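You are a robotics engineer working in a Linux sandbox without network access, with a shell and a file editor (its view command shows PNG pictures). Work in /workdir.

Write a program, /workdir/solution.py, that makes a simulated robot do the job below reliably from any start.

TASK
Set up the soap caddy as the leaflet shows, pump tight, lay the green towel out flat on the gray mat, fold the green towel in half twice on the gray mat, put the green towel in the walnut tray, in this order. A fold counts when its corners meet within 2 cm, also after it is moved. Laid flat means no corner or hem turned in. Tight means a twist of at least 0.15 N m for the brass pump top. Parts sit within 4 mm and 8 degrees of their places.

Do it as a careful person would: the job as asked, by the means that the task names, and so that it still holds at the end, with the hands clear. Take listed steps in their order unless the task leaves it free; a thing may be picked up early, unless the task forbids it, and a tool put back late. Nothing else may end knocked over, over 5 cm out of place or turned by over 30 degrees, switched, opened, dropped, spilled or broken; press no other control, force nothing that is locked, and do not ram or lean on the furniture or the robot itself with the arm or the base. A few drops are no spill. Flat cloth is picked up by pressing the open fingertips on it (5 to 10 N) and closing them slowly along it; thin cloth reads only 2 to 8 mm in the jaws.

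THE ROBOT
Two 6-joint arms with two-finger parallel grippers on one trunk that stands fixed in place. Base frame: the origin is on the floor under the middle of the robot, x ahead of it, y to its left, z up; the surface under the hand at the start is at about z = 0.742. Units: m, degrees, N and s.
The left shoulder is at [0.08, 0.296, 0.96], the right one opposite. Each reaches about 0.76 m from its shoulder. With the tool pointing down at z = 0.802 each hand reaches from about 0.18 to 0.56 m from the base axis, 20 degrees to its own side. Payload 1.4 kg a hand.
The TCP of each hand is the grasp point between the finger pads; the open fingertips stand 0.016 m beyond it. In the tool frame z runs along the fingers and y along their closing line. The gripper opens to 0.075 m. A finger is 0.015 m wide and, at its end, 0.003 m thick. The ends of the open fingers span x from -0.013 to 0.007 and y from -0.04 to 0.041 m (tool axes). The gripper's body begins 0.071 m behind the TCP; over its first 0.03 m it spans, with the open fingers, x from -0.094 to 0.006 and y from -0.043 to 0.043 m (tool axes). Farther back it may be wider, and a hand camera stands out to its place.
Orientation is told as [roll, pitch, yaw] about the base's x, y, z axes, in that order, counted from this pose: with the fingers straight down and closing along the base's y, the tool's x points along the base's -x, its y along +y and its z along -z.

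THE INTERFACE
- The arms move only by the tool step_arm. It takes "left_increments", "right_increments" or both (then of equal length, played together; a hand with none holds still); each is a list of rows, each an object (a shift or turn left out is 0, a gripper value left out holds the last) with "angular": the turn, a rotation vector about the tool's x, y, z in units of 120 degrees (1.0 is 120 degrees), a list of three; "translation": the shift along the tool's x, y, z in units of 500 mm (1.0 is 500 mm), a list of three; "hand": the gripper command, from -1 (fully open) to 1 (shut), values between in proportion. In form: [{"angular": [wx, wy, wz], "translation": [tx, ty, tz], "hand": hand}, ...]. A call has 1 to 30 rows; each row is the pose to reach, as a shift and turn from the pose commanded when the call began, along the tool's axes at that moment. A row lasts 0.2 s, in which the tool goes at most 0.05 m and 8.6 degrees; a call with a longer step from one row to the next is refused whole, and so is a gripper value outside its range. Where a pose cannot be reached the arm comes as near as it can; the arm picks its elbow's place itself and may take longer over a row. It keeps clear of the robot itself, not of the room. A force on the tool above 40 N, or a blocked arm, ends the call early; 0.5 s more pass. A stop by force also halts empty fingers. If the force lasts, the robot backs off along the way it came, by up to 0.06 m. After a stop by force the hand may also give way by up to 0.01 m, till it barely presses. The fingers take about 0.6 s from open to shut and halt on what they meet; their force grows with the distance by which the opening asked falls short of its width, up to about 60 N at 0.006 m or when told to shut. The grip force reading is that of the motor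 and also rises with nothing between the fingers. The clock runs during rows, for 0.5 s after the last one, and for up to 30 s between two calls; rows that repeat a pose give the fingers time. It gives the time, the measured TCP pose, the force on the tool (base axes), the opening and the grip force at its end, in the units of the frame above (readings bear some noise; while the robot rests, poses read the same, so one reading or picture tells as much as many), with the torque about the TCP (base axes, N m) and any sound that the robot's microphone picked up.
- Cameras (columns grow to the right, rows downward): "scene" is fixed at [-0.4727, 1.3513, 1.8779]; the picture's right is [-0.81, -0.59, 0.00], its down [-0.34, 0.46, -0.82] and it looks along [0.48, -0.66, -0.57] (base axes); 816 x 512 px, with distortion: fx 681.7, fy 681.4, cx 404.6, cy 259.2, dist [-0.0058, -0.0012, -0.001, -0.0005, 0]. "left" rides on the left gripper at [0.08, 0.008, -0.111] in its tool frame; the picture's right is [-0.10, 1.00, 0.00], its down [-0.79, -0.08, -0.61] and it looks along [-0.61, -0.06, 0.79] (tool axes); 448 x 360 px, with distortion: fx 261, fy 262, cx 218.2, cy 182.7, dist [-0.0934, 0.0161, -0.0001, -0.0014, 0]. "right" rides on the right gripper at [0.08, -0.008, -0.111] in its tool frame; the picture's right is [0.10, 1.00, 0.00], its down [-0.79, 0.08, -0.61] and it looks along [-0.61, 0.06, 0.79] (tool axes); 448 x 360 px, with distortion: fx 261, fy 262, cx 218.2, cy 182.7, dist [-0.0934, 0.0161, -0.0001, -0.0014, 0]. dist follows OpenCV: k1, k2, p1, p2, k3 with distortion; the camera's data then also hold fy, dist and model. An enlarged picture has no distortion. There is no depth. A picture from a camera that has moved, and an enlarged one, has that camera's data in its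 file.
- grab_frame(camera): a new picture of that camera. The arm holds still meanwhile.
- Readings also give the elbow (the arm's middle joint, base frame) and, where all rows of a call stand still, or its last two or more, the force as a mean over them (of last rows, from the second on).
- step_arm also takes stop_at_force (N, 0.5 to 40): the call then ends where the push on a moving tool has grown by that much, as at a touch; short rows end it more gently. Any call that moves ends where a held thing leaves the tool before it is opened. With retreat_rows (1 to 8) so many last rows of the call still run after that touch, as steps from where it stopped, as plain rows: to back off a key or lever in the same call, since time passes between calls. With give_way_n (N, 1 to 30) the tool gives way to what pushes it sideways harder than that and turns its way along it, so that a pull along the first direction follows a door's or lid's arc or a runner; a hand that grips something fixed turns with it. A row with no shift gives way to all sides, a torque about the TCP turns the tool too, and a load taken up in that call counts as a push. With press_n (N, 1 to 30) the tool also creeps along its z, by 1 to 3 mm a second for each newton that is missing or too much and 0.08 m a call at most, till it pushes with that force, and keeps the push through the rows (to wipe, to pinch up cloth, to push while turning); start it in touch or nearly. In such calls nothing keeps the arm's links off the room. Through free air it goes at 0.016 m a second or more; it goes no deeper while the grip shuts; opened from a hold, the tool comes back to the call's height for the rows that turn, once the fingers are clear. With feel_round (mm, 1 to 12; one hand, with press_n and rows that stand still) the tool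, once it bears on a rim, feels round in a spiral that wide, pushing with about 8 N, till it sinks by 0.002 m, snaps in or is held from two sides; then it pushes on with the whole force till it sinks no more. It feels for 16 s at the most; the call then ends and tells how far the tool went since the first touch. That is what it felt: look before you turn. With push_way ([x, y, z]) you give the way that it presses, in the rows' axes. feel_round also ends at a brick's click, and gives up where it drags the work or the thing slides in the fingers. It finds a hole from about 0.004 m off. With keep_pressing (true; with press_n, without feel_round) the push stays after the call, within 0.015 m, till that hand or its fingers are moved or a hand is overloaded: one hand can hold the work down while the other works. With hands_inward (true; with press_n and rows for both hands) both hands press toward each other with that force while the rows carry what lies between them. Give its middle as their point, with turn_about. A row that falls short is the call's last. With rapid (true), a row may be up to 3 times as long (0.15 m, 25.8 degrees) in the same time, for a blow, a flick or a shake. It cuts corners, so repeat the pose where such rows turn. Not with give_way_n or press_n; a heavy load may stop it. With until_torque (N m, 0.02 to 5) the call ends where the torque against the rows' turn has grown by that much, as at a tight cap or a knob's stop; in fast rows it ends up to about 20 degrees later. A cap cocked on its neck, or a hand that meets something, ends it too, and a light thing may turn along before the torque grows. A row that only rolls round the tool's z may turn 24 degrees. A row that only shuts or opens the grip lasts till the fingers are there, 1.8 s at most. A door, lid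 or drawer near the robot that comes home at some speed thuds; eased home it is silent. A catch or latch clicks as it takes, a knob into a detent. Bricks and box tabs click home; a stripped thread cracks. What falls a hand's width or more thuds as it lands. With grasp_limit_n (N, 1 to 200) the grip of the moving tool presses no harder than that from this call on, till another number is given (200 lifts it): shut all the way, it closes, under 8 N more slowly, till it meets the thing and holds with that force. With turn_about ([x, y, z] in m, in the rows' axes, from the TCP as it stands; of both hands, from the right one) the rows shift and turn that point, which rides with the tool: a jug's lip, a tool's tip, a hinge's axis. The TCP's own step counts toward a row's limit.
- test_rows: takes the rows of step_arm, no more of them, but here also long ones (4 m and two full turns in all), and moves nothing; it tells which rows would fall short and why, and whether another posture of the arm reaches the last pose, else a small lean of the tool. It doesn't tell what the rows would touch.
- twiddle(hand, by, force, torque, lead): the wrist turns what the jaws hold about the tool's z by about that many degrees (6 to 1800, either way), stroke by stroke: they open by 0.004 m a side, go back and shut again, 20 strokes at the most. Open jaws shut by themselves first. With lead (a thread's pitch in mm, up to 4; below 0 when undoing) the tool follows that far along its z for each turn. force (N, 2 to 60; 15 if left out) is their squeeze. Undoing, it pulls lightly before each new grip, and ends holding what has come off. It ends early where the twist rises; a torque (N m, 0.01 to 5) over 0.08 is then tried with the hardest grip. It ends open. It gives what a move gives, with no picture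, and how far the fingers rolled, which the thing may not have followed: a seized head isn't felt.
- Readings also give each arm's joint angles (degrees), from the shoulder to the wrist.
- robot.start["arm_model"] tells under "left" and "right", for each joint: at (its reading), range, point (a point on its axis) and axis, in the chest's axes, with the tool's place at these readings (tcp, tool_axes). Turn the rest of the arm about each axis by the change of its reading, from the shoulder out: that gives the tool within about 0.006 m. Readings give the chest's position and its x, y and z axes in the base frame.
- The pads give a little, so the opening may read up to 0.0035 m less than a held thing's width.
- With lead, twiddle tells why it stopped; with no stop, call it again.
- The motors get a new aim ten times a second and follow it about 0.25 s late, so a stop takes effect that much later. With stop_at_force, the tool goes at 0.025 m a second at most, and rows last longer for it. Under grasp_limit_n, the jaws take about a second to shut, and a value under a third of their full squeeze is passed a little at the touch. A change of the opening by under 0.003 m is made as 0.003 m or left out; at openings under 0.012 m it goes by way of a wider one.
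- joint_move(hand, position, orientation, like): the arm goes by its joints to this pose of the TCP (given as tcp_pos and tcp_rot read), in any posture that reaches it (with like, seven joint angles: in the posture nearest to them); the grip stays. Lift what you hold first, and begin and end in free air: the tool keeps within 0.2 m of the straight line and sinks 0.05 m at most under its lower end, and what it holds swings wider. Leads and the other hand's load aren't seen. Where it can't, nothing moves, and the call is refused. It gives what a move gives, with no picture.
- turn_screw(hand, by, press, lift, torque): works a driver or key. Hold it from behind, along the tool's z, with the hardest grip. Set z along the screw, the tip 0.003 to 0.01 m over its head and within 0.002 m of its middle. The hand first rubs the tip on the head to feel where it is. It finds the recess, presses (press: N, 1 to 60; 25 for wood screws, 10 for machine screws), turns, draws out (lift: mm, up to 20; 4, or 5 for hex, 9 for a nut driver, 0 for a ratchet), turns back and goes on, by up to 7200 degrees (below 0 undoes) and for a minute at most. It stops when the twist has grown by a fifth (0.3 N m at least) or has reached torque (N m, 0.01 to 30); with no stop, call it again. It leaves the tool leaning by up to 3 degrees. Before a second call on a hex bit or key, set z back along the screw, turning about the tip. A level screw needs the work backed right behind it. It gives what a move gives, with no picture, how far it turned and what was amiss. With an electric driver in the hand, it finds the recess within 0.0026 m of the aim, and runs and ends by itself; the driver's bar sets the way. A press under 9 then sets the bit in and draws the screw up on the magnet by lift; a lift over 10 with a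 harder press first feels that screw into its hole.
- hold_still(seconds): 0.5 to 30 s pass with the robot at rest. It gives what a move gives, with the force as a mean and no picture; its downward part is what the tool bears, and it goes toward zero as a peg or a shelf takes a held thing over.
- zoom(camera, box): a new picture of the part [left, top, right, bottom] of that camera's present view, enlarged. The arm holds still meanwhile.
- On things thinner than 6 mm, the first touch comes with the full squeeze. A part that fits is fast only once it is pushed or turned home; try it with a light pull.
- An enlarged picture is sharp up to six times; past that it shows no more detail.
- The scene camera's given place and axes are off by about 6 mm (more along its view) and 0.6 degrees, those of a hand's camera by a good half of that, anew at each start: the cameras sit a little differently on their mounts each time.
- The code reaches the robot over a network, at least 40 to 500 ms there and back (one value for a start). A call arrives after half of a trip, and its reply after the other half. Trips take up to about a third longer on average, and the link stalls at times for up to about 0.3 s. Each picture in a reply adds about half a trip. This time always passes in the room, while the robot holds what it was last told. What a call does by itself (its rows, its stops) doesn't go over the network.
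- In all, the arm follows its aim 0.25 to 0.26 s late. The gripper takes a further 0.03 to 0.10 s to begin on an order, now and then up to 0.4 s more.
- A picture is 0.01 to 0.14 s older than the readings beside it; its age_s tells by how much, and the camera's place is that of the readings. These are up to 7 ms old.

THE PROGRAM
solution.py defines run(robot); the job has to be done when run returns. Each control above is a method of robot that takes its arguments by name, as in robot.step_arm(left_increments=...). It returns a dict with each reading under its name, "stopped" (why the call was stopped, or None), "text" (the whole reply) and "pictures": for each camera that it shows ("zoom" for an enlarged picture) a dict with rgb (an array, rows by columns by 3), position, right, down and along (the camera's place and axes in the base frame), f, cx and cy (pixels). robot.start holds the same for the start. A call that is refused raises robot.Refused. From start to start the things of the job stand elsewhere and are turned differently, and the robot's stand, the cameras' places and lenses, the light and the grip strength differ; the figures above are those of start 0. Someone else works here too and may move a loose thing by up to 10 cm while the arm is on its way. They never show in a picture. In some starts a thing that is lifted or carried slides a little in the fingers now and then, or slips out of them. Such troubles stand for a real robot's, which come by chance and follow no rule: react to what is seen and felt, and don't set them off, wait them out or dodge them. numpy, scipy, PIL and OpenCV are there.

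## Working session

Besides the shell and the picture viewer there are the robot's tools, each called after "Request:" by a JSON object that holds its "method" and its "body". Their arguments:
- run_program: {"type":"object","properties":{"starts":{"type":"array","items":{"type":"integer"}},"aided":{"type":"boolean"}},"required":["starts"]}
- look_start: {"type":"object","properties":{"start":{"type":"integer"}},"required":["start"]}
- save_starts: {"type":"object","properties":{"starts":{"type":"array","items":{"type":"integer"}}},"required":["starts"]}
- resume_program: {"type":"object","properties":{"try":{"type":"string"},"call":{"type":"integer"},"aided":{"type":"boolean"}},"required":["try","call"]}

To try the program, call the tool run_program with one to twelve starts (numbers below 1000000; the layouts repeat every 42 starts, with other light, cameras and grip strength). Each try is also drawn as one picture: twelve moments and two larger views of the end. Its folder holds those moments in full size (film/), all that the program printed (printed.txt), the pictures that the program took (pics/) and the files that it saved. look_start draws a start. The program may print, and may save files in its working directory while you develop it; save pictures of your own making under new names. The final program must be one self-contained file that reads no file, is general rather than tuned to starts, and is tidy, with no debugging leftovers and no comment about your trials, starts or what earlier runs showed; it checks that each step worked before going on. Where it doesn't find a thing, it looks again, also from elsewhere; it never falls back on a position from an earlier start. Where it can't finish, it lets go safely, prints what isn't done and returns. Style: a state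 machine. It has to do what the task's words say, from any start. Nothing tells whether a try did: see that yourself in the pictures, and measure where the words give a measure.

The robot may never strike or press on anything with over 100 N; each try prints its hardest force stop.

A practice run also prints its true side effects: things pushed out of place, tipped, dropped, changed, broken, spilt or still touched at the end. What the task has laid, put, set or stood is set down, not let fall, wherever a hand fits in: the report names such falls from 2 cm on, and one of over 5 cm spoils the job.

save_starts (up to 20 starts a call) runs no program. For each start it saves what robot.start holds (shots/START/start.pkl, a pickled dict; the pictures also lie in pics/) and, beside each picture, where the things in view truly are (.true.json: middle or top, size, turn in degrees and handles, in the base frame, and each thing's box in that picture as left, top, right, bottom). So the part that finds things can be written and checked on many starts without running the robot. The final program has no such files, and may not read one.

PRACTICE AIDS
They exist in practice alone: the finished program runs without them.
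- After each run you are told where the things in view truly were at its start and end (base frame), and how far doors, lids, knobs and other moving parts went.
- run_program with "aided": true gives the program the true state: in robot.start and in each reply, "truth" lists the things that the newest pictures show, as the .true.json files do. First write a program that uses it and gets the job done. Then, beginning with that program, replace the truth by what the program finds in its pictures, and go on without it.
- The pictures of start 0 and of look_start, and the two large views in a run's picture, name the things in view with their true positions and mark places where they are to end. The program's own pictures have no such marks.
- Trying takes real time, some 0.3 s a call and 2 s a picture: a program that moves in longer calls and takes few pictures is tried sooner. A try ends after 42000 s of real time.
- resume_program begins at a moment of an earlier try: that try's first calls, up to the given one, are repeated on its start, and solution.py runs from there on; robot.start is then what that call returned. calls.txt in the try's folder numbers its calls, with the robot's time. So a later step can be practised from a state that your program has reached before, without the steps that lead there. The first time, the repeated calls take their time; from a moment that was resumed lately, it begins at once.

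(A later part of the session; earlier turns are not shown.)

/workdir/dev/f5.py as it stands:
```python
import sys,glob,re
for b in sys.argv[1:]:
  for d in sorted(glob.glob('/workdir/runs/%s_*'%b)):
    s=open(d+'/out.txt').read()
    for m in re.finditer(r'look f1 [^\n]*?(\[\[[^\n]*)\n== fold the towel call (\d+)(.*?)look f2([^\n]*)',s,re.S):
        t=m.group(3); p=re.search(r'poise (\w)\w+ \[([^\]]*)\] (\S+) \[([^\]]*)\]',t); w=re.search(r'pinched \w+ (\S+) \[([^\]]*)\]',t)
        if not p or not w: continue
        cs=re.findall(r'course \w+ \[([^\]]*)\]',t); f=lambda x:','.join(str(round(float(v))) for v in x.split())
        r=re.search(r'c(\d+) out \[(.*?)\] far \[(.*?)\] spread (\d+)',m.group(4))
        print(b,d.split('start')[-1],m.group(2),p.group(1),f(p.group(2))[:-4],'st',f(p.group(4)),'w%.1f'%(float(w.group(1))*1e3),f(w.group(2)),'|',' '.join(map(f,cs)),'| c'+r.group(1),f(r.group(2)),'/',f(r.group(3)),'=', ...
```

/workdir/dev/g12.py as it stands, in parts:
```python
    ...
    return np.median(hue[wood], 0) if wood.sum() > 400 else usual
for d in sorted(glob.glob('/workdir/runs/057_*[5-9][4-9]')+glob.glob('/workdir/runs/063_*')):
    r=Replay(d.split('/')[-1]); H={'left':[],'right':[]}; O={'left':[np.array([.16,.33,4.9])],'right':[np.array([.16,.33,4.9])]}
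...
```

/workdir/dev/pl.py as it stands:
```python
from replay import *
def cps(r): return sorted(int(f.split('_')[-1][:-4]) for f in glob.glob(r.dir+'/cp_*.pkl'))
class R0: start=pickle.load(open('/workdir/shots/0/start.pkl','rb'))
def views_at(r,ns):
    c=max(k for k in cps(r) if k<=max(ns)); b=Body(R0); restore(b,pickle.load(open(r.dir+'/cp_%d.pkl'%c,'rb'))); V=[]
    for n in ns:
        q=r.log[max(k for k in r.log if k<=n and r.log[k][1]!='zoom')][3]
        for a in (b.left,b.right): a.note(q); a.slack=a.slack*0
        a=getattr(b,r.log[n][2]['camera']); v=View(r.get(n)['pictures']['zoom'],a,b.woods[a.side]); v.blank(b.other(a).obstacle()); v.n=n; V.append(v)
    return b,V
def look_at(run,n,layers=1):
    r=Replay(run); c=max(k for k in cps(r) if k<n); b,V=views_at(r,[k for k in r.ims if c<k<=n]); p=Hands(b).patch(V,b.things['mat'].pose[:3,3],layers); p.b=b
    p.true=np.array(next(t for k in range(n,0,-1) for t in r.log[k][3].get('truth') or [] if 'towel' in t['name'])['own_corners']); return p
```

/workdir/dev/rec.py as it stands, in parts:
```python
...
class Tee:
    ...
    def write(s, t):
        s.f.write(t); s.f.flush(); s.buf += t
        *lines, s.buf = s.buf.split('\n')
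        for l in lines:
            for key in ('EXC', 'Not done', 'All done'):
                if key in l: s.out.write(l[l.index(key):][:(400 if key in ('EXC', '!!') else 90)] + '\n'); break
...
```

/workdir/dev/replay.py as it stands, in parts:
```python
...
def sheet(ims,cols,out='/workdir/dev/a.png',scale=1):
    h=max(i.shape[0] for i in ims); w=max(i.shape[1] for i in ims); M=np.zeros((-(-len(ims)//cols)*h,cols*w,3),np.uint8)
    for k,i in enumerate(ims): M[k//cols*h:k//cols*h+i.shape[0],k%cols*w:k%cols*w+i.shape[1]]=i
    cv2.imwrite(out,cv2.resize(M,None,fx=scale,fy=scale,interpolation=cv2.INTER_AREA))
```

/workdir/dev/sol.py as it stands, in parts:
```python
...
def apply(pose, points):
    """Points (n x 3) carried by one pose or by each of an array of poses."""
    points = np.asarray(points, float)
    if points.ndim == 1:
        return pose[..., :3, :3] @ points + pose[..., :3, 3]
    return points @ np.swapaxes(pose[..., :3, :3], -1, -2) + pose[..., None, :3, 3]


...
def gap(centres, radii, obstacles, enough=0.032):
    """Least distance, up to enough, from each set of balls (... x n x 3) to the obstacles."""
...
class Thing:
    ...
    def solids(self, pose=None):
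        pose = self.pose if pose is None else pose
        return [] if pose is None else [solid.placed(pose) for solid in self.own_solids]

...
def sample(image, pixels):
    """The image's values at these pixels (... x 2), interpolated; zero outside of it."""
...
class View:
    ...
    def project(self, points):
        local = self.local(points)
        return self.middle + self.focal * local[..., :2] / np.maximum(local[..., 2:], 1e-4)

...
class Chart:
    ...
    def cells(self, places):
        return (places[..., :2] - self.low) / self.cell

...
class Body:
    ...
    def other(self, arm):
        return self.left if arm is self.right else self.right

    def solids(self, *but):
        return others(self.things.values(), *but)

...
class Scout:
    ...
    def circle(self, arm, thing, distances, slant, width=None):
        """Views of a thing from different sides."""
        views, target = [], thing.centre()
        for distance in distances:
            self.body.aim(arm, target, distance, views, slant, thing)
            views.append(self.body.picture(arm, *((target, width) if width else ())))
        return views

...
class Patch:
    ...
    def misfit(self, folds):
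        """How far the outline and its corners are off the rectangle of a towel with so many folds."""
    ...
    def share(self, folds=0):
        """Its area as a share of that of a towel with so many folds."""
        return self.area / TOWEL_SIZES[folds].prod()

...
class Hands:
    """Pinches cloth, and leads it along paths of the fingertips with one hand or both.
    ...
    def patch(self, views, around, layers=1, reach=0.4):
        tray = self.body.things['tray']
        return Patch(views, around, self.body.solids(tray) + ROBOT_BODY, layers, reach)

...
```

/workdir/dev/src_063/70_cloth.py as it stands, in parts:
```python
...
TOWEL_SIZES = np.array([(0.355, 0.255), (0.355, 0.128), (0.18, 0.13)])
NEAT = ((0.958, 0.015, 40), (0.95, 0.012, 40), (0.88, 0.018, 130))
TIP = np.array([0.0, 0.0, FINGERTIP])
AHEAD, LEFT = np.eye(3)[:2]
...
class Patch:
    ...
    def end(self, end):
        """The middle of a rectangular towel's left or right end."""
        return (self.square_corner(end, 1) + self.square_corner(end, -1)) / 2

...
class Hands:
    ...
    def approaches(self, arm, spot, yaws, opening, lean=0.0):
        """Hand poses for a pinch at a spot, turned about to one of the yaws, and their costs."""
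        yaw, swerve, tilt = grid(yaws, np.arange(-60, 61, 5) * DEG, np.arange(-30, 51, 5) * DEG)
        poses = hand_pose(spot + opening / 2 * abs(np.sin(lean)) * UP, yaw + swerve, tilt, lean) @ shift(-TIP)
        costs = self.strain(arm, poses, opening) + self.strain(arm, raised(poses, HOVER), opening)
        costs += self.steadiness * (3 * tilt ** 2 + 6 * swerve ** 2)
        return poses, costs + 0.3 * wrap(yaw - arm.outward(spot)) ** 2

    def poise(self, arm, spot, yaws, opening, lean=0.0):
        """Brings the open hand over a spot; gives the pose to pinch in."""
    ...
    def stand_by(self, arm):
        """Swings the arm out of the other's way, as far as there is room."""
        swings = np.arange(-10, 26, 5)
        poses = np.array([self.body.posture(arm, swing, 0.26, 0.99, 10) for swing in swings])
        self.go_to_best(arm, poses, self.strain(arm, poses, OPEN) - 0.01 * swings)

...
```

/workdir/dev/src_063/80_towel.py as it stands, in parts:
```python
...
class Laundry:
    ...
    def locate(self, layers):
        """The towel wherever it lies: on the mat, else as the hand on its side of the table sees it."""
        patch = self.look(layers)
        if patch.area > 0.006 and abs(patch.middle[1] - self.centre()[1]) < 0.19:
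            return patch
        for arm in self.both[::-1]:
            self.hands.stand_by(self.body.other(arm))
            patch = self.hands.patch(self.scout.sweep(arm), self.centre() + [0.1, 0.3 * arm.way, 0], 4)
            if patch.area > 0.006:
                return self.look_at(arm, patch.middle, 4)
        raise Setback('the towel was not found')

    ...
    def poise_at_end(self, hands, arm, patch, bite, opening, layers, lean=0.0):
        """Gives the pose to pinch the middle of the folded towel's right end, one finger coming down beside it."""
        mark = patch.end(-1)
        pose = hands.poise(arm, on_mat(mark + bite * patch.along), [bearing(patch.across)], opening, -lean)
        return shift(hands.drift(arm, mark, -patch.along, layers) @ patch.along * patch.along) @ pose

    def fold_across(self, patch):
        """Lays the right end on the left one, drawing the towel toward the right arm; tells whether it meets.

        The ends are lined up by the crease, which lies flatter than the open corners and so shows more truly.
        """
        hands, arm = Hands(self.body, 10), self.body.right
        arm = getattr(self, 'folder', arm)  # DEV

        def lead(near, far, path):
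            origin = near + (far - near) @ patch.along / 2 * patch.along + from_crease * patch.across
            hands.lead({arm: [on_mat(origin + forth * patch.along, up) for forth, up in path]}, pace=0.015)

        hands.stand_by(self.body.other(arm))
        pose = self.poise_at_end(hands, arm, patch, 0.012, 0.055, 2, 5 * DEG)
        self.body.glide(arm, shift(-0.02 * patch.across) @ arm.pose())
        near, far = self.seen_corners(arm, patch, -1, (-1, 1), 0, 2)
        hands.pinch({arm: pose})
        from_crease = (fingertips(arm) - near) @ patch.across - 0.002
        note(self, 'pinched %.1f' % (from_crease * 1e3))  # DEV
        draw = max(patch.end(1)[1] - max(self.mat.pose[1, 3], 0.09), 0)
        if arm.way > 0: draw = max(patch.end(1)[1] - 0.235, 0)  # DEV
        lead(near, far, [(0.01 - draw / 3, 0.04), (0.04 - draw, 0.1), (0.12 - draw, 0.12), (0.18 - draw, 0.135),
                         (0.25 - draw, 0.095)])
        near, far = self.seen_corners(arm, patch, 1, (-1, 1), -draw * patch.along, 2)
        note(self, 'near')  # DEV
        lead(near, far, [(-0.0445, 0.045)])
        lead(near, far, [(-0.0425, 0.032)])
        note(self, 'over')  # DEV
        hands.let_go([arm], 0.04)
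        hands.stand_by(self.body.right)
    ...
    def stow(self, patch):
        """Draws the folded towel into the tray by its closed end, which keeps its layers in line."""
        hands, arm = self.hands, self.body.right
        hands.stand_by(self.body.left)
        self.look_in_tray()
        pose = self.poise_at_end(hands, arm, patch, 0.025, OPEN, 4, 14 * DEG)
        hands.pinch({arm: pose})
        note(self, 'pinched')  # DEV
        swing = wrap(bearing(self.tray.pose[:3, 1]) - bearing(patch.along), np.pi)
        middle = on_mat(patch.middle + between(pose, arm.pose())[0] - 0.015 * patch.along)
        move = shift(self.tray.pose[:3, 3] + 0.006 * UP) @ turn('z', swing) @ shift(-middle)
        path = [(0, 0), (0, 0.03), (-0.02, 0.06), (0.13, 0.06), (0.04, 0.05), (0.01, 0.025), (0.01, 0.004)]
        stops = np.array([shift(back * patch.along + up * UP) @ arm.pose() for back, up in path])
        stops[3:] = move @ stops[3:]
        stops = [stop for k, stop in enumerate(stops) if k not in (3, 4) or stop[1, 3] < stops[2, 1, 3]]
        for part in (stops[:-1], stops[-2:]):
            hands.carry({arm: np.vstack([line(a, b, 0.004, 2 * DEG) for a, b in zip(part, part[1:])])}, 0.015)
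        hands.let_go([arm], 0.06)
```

```bash
cd /workdir/dev; export OMP_NUM_THREADS=1
sed -i "s/c=max(k for k in cps(r) if k<=max(ns)); b=Body/c=max([k for k in cps(r) if k<=max(ns)] or cps(r)[:1]); b=Body/" pl.py
sed -i "s/glob.glob('\/workdir\/runs\/057_\*\[5-9\]\[4-9\]')+//" g12.py; python g12.py 2>&1 | cut -c1-150
```

```text
170 | [17,31,471] new dev [2,1,18] old dev [2,1,16] | [25,34,474] new dev [2,2,25] old dev [9,2,18]
171 | [12,31,498] new dev [1,2,14] old dev [1,2,14] | [14,30,486] new dev [2,4,18] old dev [2,3,18]
172 | [18,37,482] new dev [2,2,16] old dev [2,2,16] | [17,37,484] new dev [2,2,30] old dev [3,2,29]
179 | [16,34,505] new dev [1,1,17] old dev [1,1,19] | [15,34,489] new dev [3,2,27] old dev [1,3,28]
182 | [15,28,504] new dev [1,2,17] old dev [1,2,18] | [16,30,504] new dev [2,3,20] old dev [2,3,21]
187 | [12,30,489] new dev [1,2,23] old dev [1,2,23] | [18,33,488] new dev [2,3,28] old dev [2,3,28]
193 | [18,32,517] new dev [1,1,12] old dev [1,1,13] | [20,34,502] new dev [2,4,32] old dev [2,4,34]
198 | [14,37,490] new dev [1,2,20] old dev [1,2,21] | [16,36,478] new dev [2,3,27] old dev [2,3,26]
205 | [17,37,494] new dev [2,2,22] old dev [2,2,24] | [23,40,476] new dev [2,3,24] old dev [2,4,24]
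207 | [18,33,487] new dev [1,2,21] old dev [1,2,22] | [15,31,483] new dev [2,2,34] old dev [2,2,33]
229 | [26,35,499] new dev [1,2,21] old dev [20,7,25] | [18,32,513] new dev [2,3,23] old dev [2,3,23]
240 | [13,32,476] new dev [2,2,29] old dev [2,2,28] | [18,34,499] new dev [2,4,24] old dev [3,4,23]
```

```bash
cd /workdir/dev; export OMP_NUM_THREADS=1
grep "look f0" ../runs/063_start229/out.txt | cut -c1-100; cat flat.py | head -30
```

```text
!! 97 look f0 a0.27 [243. 147.] mis 129 over 252 c1371 0.33
!! 127 look f0 a0.59 [432. 215.] mis 82 over 30 c34 0.61
!! 152 look f0 a0.94 [354. 263.] mis 14 over -1 c0 0.96
!! 176 look f0 a0.96 [355. 261.] mis 15 over -3 c0 0.97
!! 200 look f0 a0.96 [355. 265.] mis 13 over -3 c0 0.96
!! 207 look f0 a0.96 [355. 264.] mis 15 over -3 c0 0.96
!! 231 look f0 a0.94 [356. 259.] mis 14 over 1 c0 0.96
!! 255 look f0 a0.96 [356. 263.] mis 14 over 1 c0 0.98
!! 262 look f0 a0.96 [356. 263.] mis 15 over 1 c0 0.98
!! 286 look f0 a0.96 [356. 259.] mis 14 over -3 c0 0.97
!! 310 look f0 a0.96 [356. 263.] mis 16 over 1 c103 0.96
!! 438 look f0 a0.54 [408. 197.] mis 75 over 12 c147 0.56
!! 458 look f0 a0.95 [364. 257.] mis 17 over 5 c0 0.97
!! 482 look f0 a0.94 [357. 255.] mis 13 over 9 c0 0.95
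!! 506 look f0 a0.94 [360. 257.] mis 14 over -7 c0 0.95
!! 530 look f0 a0.95 [356. 263.] mis 15 over -3 c0 0.97
!! 554 look f0 a0.95 [358. 260.] mis 14 over -3 c2 0.98
!! 578 look f0 a0.96 [356. 261.] mis 14 over -1 c0 0.97
!! 602 look f0 a0.95 [353. 262.] mis 27 over -1 c0 0.96
!! 630 look f0 a0.58 [438. 209.] mis 86 over 32 c57 0.60
!! 655 look f0 a0.97 [357. 260.] mis 10 over -1 c0 0.98
!! 662 look f0 a0.96 [358. 261.] mis 11 over -1 c0 0.98
from pl import *
import re
for run in sys.argv[1:]:
    for m in re.finditer(r'!! (\d+) look f0 a([\d.]+)',open(f'/workdir/runs/{run}/out.txt').read()):
        if float(m[2])<.8: continue
        n=int(m[1]); p=look_at(run,n); r=Replay(run); t=next(t for k in range(n,0,-1) for t in r.log[k][3].get('truth') or [] if 'towel' in t['name'])
        half,axes=TOWEL_SIZES[0]/2,np.array([p.along,p.across]); signs=np.array([(1,1),(1,-1),(-1,-1),(-1,1)])
        C=np.array([p.square_corner(*s) for s in signs]); short=(half-(C-p.middle)@axes.T*signs).sum(-1)/2**.5; beyond=(np.abs((p.outline-p.middle)@axes.T)-half).max(-1)
        print(run,n,m[2],'true',t['lies_open'],t['top_z'],'short',(short*1e3).round(),'beyond',round(beyond.min()*1e3),round(beyond.max()*1e3),'sides',(norm(C-np.roll(C,1,0))*1e3).round(),'off',(cdist(C[:,:2],p.true[:,:2]).min(1)*1e3).round(),'z',((p.true[:,2]-.742)*1e3).round())
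```

```bash
cd /workdir/dev; export OMP_NUM_THREADS=1
cat > g13.py <<'E'
from pl import *
import pl
_r=restore
def rs(b,d):
    _r(b,d); b.woods={'left':[np.float32([.26,.35,4.99])]*5,'right':[np.float32([.18,.32,5.13])]*5}
pl.restore=rs
T=[]
for n in (152,231,255,458,482,530,554,655):
    p=look_at('063_start229',n); print(n,round(p.share(),3),round(p.misfit(0)*1e3),[round(Hands(p.b).patch([v],p.middle).share(),3) for v in p.views])
    v=p.views[-1]; im=np.clip(sample(v.rgb,v.project(p.chart.points))[...,::-1]*1.2,0,255).astype(np.uint8).copy()
    u=np.round(p.chart.cells(p.outline)).astype(int)[::2]; im[u[:,1],u[:,0]]=(0,0,255)
    for c in p.chart.cells(p.true): cv2.circle(im,tuple(np.round(c).astype(int).tolist()),2,(255,0,0),-1)
    T.append(cv2.resize(im.transpose(1,0,2)[::-1,::-1][115:285,90:310],None,fx=1.5,fy=1.5))
sheet(T,4)
E
python g13.py
```

```text
152 0.949 14 [np.float64(0.8), np.float64(0.817), np.float64(0.733), np.float64(0.825)]
231 0.95 13 [np.float64(0.704), np.float64(0.803), np.float64(0.763), np.float64(0.837)]
255 0.97 13 [np.float64(0.812), np.float64(0.83), np.float64(0.732), np.float64(0.82)]
458 0.959 17 [np.float64(0.82), np.float64(0.822)]
482 0.942 13 [np.float64(0.775), np.float64(0.789), np.float64(0.751), np.float64(0.855)]
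530 0.958 13 [np.float64(0.81), np.float64(0.831), np.float64(0.723), np.float64(0.803)]
554 0.959 13 [np.float64(0.774), np.float64(0.814), np.float64(0.75), np.float64(0.827)]
655 0.972 10 [np.float64(0.828), np.float64(0.838), np.float64(0.739), np.float64(0.822)]
```

View /workdir/dev/a.png

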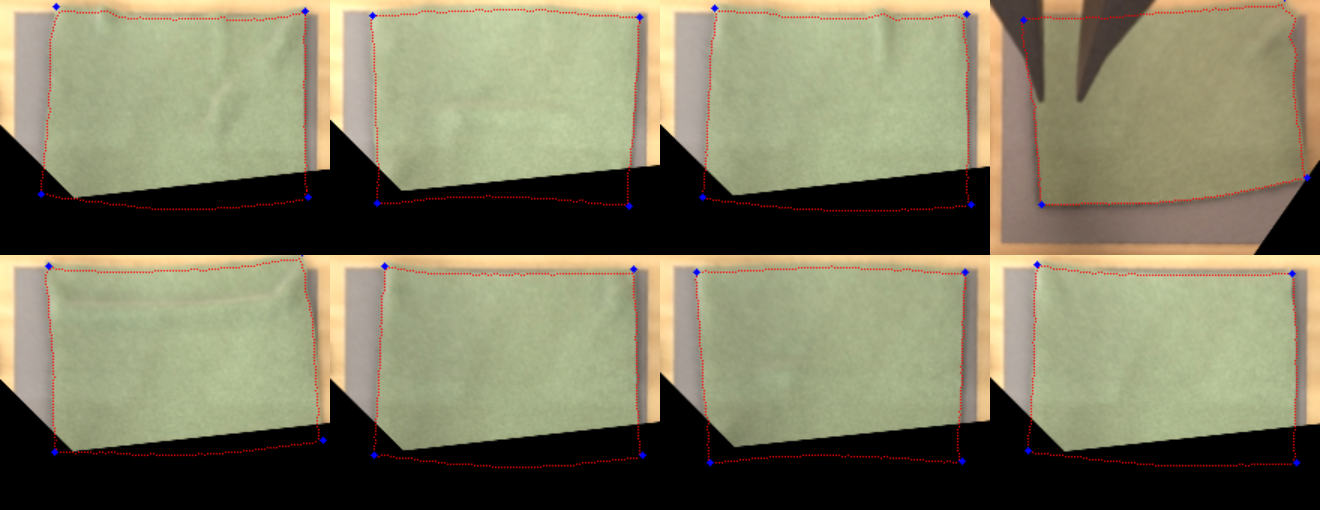

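```bash
cd /workdir/dev; export OMP_NUM_THREADS=1; python - <<'E'
def sub(f,a,b):
    s=open(f).read(); assert s.count(a)==1,(f,a,s.count(a)); open(f,'w').write(s.replace(a,b))
f='src/70_cloth.py'
sub(f,"NEAT = ((0.958,","NEAT = ((0.954,")
sub(f,'''        """Hand poses for a pinch at a spot, turned about to one of the yaws, and their costs."""
''','''        """Hand poses for a pinch at a spot, turned about to one of the yaws, and their costs.

        The jaws have to keep clear of the tray's rim all the way as they close.
        """
''')
sub(f,'''        costs += self.steadiness * (3 * tilt ** 2 + 6 * swerve ** 2)
''','''        costs += self.steadiness * (3 * tilt ** 2 + 6 * swerve ** 2)
        swept = apply(poses, np.linspace(-0.5, 0.5, 9)[:, None] * opening * LEFT)
        costs[gap(swept, 0.0, self.body.things['tray'].solids()) < 0.013] = np.inf
''')
f='src/80_towel.py'
sub(f,"        arm = getattr(self, 'folder', arm)  # DEV\n","")
sub(f,"        if arm.way > 0: draw = max(patch.end(1)[1] - 0.235, 0)  # DEV\n","")
sub(f,'''        hands.stand_by(self.body.other(arm))
        pose = self.poise_at_end(hands, arm, patch, 0.012''','''        hands.stand_by(self.body.left)
        pose = self.poise_at_end(hands, arm, patch, 0.012''')
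E
python f5.py 063 | cut -c1-200; grep -h -B1 -A0 "look f2\|tray a" ../runs/063_*/out.txt | grep -v "^--$" | head -0; sh res.sh 063 | cut -c1-260
```

```text
063 170 168 r 412,-116 st 0,0 w8.6 3,8,1 | 0,10 0,10 0,10 | c0 -3,-2,10,-5 / -3,0,2,2 = 15 [20,5]/15 X
063 171 173 r 427,-67 st 0,0 w8.7 2,7,0 | 0,10 0,20 0,20 | c0 -1,7,1,-8 / -1,-2,4,-1 = 15 [4,9]/13 V
063 171 337 r 433,-67 st 0,0 w6.7 1,7,1 | 0,10 0,10 0,10 | c1 -6,3,7,-4 / 5,3,-3,-4 = 15 [8,3]/11 V
063 171 551 r 435,-70 st 0,0 w8.5 0,9,1 | 0,10 0,20 0,20 | c0 -3,4,3,-3 / 2,3,3,-9 = 13 [6,-1]/14 V
063 172 174 r 417,-67 st 0,0 w10.1 0,10,2 | 0,10 0,20 0,20 | c0 0,4,5,-9 / -3,-2,2,3 = 14 [14,5]/14 V
063 172 518 r 439,-71 st 0,0 w7.2 0,11,2 | 0,10 0,20 0,20 | c0 -4,-1,5,0 / -3,-1,3,1 = 11 [9,6]/8 V
063 172 617 r 437,-64 st 0,0 w7.7 -1,10,2 | 0,10 0,10 0,10 | c0 -4,4,3,-3 / 8,6,-3,-11 = 19 [10,2]/20 V
063 179 206 r 421,-81 st 0,0 w8.4 1,8,2 | 0,10 0,20 0,20 | c0 -2,2,6,-7 / 2,1,-2,-1 = 13 [7,-6]/14 V
063 179 401 r 442,-65 st 0,0 w7.5 0,9,3 | 0,20 0,20 0,20 | c0 -6,1,5,-1 / 4,4,1,-9 = 14 [7,-8]/14 V
063 179 695 r 429,-69 st 0,0 w7.2 1,7,3 | 0,10 0,20 0,20 | c0 -3,2,6,-6 / 3,0,0,-2 = 12 [10,1]/14 V
063 182 222 r 462,-154 st 0,0 w8.8 1,9,1 | 0,10 0,20 0,20 | c0 -2,4,3,-5 / 5,2,0,-6 = 12 [10,0]/14 V
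063 182 350 r 439,-154 st 0,0 w10.8 1,8,0 | 0,10 0,20 0,20 | c8 1,2,5,-9 / 0,0,0,1 = 14 [6,-4]/14 V
063 182 708 r 420,-155 st 0,0 w8.9 3,8,1 | 0,10 0,10 0,10 | c0 3,0,6,-9 / -3,0,1,2 = 15 [13,-5]/16 V
063 187 174 r 419,-21 st 0,0 w9.1 2,10,2 | 0,20 0,30 0,30 | c2 -2,3,7,-8 / -7,-8,6,9 = 21 [14,17]/15 X
063 187 342 l 423,-23 st 1,-10 w6.7 2,5,2 | 0,0 0,0 0,0 | c0 -3,2,9,-8 / 4,4,-2,-6 = 17 [18,-8]/20 V
063 187 562 r 436,-24 st 0,-5 w7.5 2,10,2 | 0,20 0,30 0,30 | c0 -5,4,3,-3 / -1,-1,4,-1 = 9 [5,6]/9 V
063 193 265 r 420,-62 st 0,0 w9.0 1,10,0 | 0,10 0,10 0,10 | c0 -8,-7,18,-4 / -3,-4,3,4 = 26 [34,7]/21 X
063 193 431 r 435,-69 st 0,0 w7.8 0,9,0 | 0,10 0,10 0,10 | c0 -4,4,5,-6 / 5,3,-2,-5 = 13 [9,2]/15 V
063 198 252 r 437,-23 st 0,0 w7.2 1,6,1 | 0,20 0,30 0,30 | c0 -6,1,9,-4 / -5,-7,6,6 = 18 [10,8]/13 V
063 198 383 l 455,-18 st 1,-15 w7.4 2,5,3 | 0,0 0,0 0,0 | c0 -3,5,4,-5 / 3,2,-2,-3 = 12 [9,-1]/13 V
063 198 513 r 423,-19 st 0,0 w8.7 1,7,1 | 0,20 0,20 0,20 | c0 -5,0,7,-3 / -6,-7,8,6 = 18 [11,9]/12 V
063 205 175 r 425,-202 st 0,0 w7.5 0,8,-1 | 0,0 0,10 0,10 | c0 5,9,2,-15 / -2,-2,-1,4 = 24 [10,-6]/24 X
063 205 460 r 436,-197 st 0,0 w7.0 -1,6,-1 | 0,0 0,10 0,10 | c0 -2,4,3,-4 / 2,1,0,-3 = 9 [8,-6]/7 V
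063 205 595 r 420,-203 st 0,0 w8.3 -1,7,-1 | 0,0 0,10 0,10 | c0 0,2,3,-6 / 0,-1,0,1 = 9 [9,-5]/9 V
063 207 229 r 417,-30 st 0,0 w7.4 1,9,2 | 0,20 0,30 0,30 | c1 -4,2,4,-3 / -10,-7,7,9 = 19 [6,10]/9 V
063 207 453 l 413,-25 st 1,-10 w8.9 1,5,1 | 0,0 0,0 0,0 | c10 6,6,8,-19 / 5,7,-1,-11 = 31 [8,-5]/34 X
063 207 624 r 404,-21 st 0,0 w10.7 3,12,2 | 0,20 0,30 0,30 | c0 -7,-7,16,-2 / -5,-5,3,7 = 25 [27,3]/19 X
063 229 688 l 414,-22 st 0,-5 w6.3 1,4,0 | 0,0 0,0 0,0 | c31 3,3,18,-23 / 5,6,-7,-3 = 41 [22,-14]/40 X
063 240 266 l 413,-26 st 1,-10 w8.3 3,5,1 | 0,0 0,0 0,0 | c0 1,4,4,-8 / 1,2,-2,-1 = 12 [9,-2]/13 V
063 240 418 r 432,-21 st 0,0 w8.3 2,8,0 | 0,20 0,30 0,30 | c0 -5,1,7,-3 / -5,-5,4,6 = 16 [8,5]/10 V
063 240 526 l 421,-22 st 1,-10 w7.3 2,5,1 | 0,0 0,0 0,0 | c25 4,7,9,-21 / 2,1,-3,0 = 30 [9,-3]/28 X
170 p[6,5]/2 p[1,4]/7 f1m6o-20[[3,1],[-2,3]] p[20,5]/15 f2m8o-50[-3,-2,10,-5][-3,-0,2,2]=15 p[5,5]/2 p[1,1]/64
171 p[8,7]/2 p[2,-2]/11 f1m8o-16[[-1,7],[2,11]] p[4,9]/13 f2m8o-20[-1,7,1,-8][-1,-2,4,-1]=15 p[10,5]/2 p[-1,3]/14 f1m7o-12[[-2,8],[1,14]] p[8,3]/11 f2m8o-13c1[-6,3,7,-4][5,3,-3,-4]=15 p[9,4]/2 p[2,0]/13 f1m11o-10[[-1,6],[6,9]] p[6,-1]/14 f2m10o-10[-3,4,3,-3][2
172 p[6,4]/2 p[0,1]/9 f1m7o-18[[0,4],[-1,7]] p[14,5]/14 f2m7o-14[-0,4,5,-9][-3,-2,2,3]=14 p[3,-0]/4 p[1,3]/8 f1m12o-8[[-1,2],[0,5]] p[4,4]/3 p[3,2]/15 f1m10o-9[[1,4],[4,14]] p[9,6]/8 f2m7o-14[-4,-1,5,-0][-3,-1,3,1]=11 p[10,6]/3 p[3,-0]/17 f1m7o-15[[-2,8],[8,15
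179 p[5,7]/2 p[-1,-4]/9 f1m5o-2[[0,3],[3,8]] p[7,-6]/14 f2m7o-27[-2,2,6,-7][2,1,-2,-1]=13 p[7,7]/2 p[1,2]/19 f1m7o-16[[0,6],[14,15]] p[7,-8]/14 f2m8o-28[-6,1,5,-1][4,4,1,-9]=14 p[9,3]/1 p[-2,2]/11 f1m5o-12[[-3,6],[3,9]] p[10,1]/14 f2m6o-33[-3,2,6,-6][3,-0,-0,-
182 p[6,2]/2 p[1,2]/15 f1m6o-15[[-3,6],[6,15]] p[10,0]/14 f2m7o-22[-2,4,3,-5][5,2,-0,-6]=12 p[2,5]/6 p[1,-1]/7 f1m4o-18[[-3,1],[-3,5]] p[6,-4]/14 f2m6o-26c8[1,2,5,-9][-0,-0,-0,1]=14 p[2,5]/5 p[1,1]/7 f1m5o-5[[1,-4],[3,6]] p[13,-5]/16 f2m7o-14[3,-0,6,-9][-3,0,1
187 p[5,8]/2 p[1,-7]/8 f1m9o-1[[-1,5],[-2,8]] p[14,17]/15 f2m10o11c2[-2,3,7,-8][-7,-8,6,9]=21 p[6,5]/2 p[-2,6]/8 f1m6o-9[[-1,5],[4,6]] p[18,-8]/20 f2m9o-5[-3,2,9,-8][4,4,-2,-6]=17 p[8,4]/2 p[2,-1]/14 f1m10o-6[[-2,8],[4,12]] p[5,6]/9 f2m8o-7[-5,4,3,-3][-1,-1,4,
193 p[8,5]/1 p[-0,3]/11 f1m6o-22[[0,6],[-2,9]] p[34,7]/21 f2m11o-25[-8,-7,18,-4][-3,-4,3,4]=26 p[9,6]/1 p[1,4]/15 f1m6o-14[[-3,8],[7,12]] p[9,2]/15 f2m8o-21[-4,4,5,-6][5,3,-2,-5]=13
198 p[9,4]/2 p[-1,8]/13 f1m6o-7[[-1,8],[0,12]] p[10,8]/13 f2m10o-32[-6,1,9,-4][-5,-7,6,6]=18 p[9,5]/2 p[-3,8]/12 f1m4o-4[[-1,8],[5,10]] p[9,-1]/13 f2m9o-47[-3,5,4,-5][3,2,-2,-3]=12 p[6,4]/2 p[-11,10]/2 f1m6o-12[[-2,5],[5,10]] p[11,9]/12 f2m10o-24[-5,0,7,-3][-6
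205 p[6,5]/2 p[3,6]/11 f1m5o-14[[0,4],[-2,10]] p[10,-6]/24 f2m11o-18[5,9,2,-15][-2,-2,-1,4]=24 p[5,3]/2 p[4,2]/15 f1m5o-8[[-3,6],[2,11]] p[8,-6]/7 f2m8o-17[-2,4,3,-4][2,1,0,-3]=9 p[6,4]/3 p[5,4]/11 f1m5o-14[[0,1],[1,10]] p[9,-5]/9 f2m8o-19[0,2,3,-6][-0,-1,-0,1
207 p[8,7]/2 p[1,1]/12 f1m9o-4[[2,6],[6,11]] p[6,10]/9 f2m9o-23c1[-4,2,4,-3][-10,-7,7,9]=19 p[5,5]/2 p[-1,1]/6 f1m6o-8[[2,0],[2,4]] p[8,-5]/34 f2m8o-24c10[6,6,8,-19][5,7,-1,-11]=31 p[2,8]/2 p[-0,-1]/17 f1m8o2[[0,0],[-8,6]] p[27,3]/19 f2m12o-21[-7,-7,16,-2][-5,
229 p[4,6]/2 p[-5,2]/3 f1m9o-5[[0,0],[0,3]] p[22,-14]/40 f2m12o-5c31[3,3,18,-23][5,6,-7,-3]=41
240 p[4,5]/2 p[-1,6]/10 f1m6o-8[[1,3],[-3,7]] p[9,-2]/13 f2m7o-53[1,4,4,-8][1,2,-2,-1]=12 p[7,6]/2 p[-0,2]/13 f1m7o-10[[0,5],[-1,10]] p[8,5]/10 f2m8o-30[-5,1,7,-3][-5,-5,4,6]=16 p[4,5]/2 p[-6,7]/9 f1m6o-12[[0,3],[-5,8]] p[9,-3]/28 f2m7o-55c25[4,7,9,-21][2,1,-3
```

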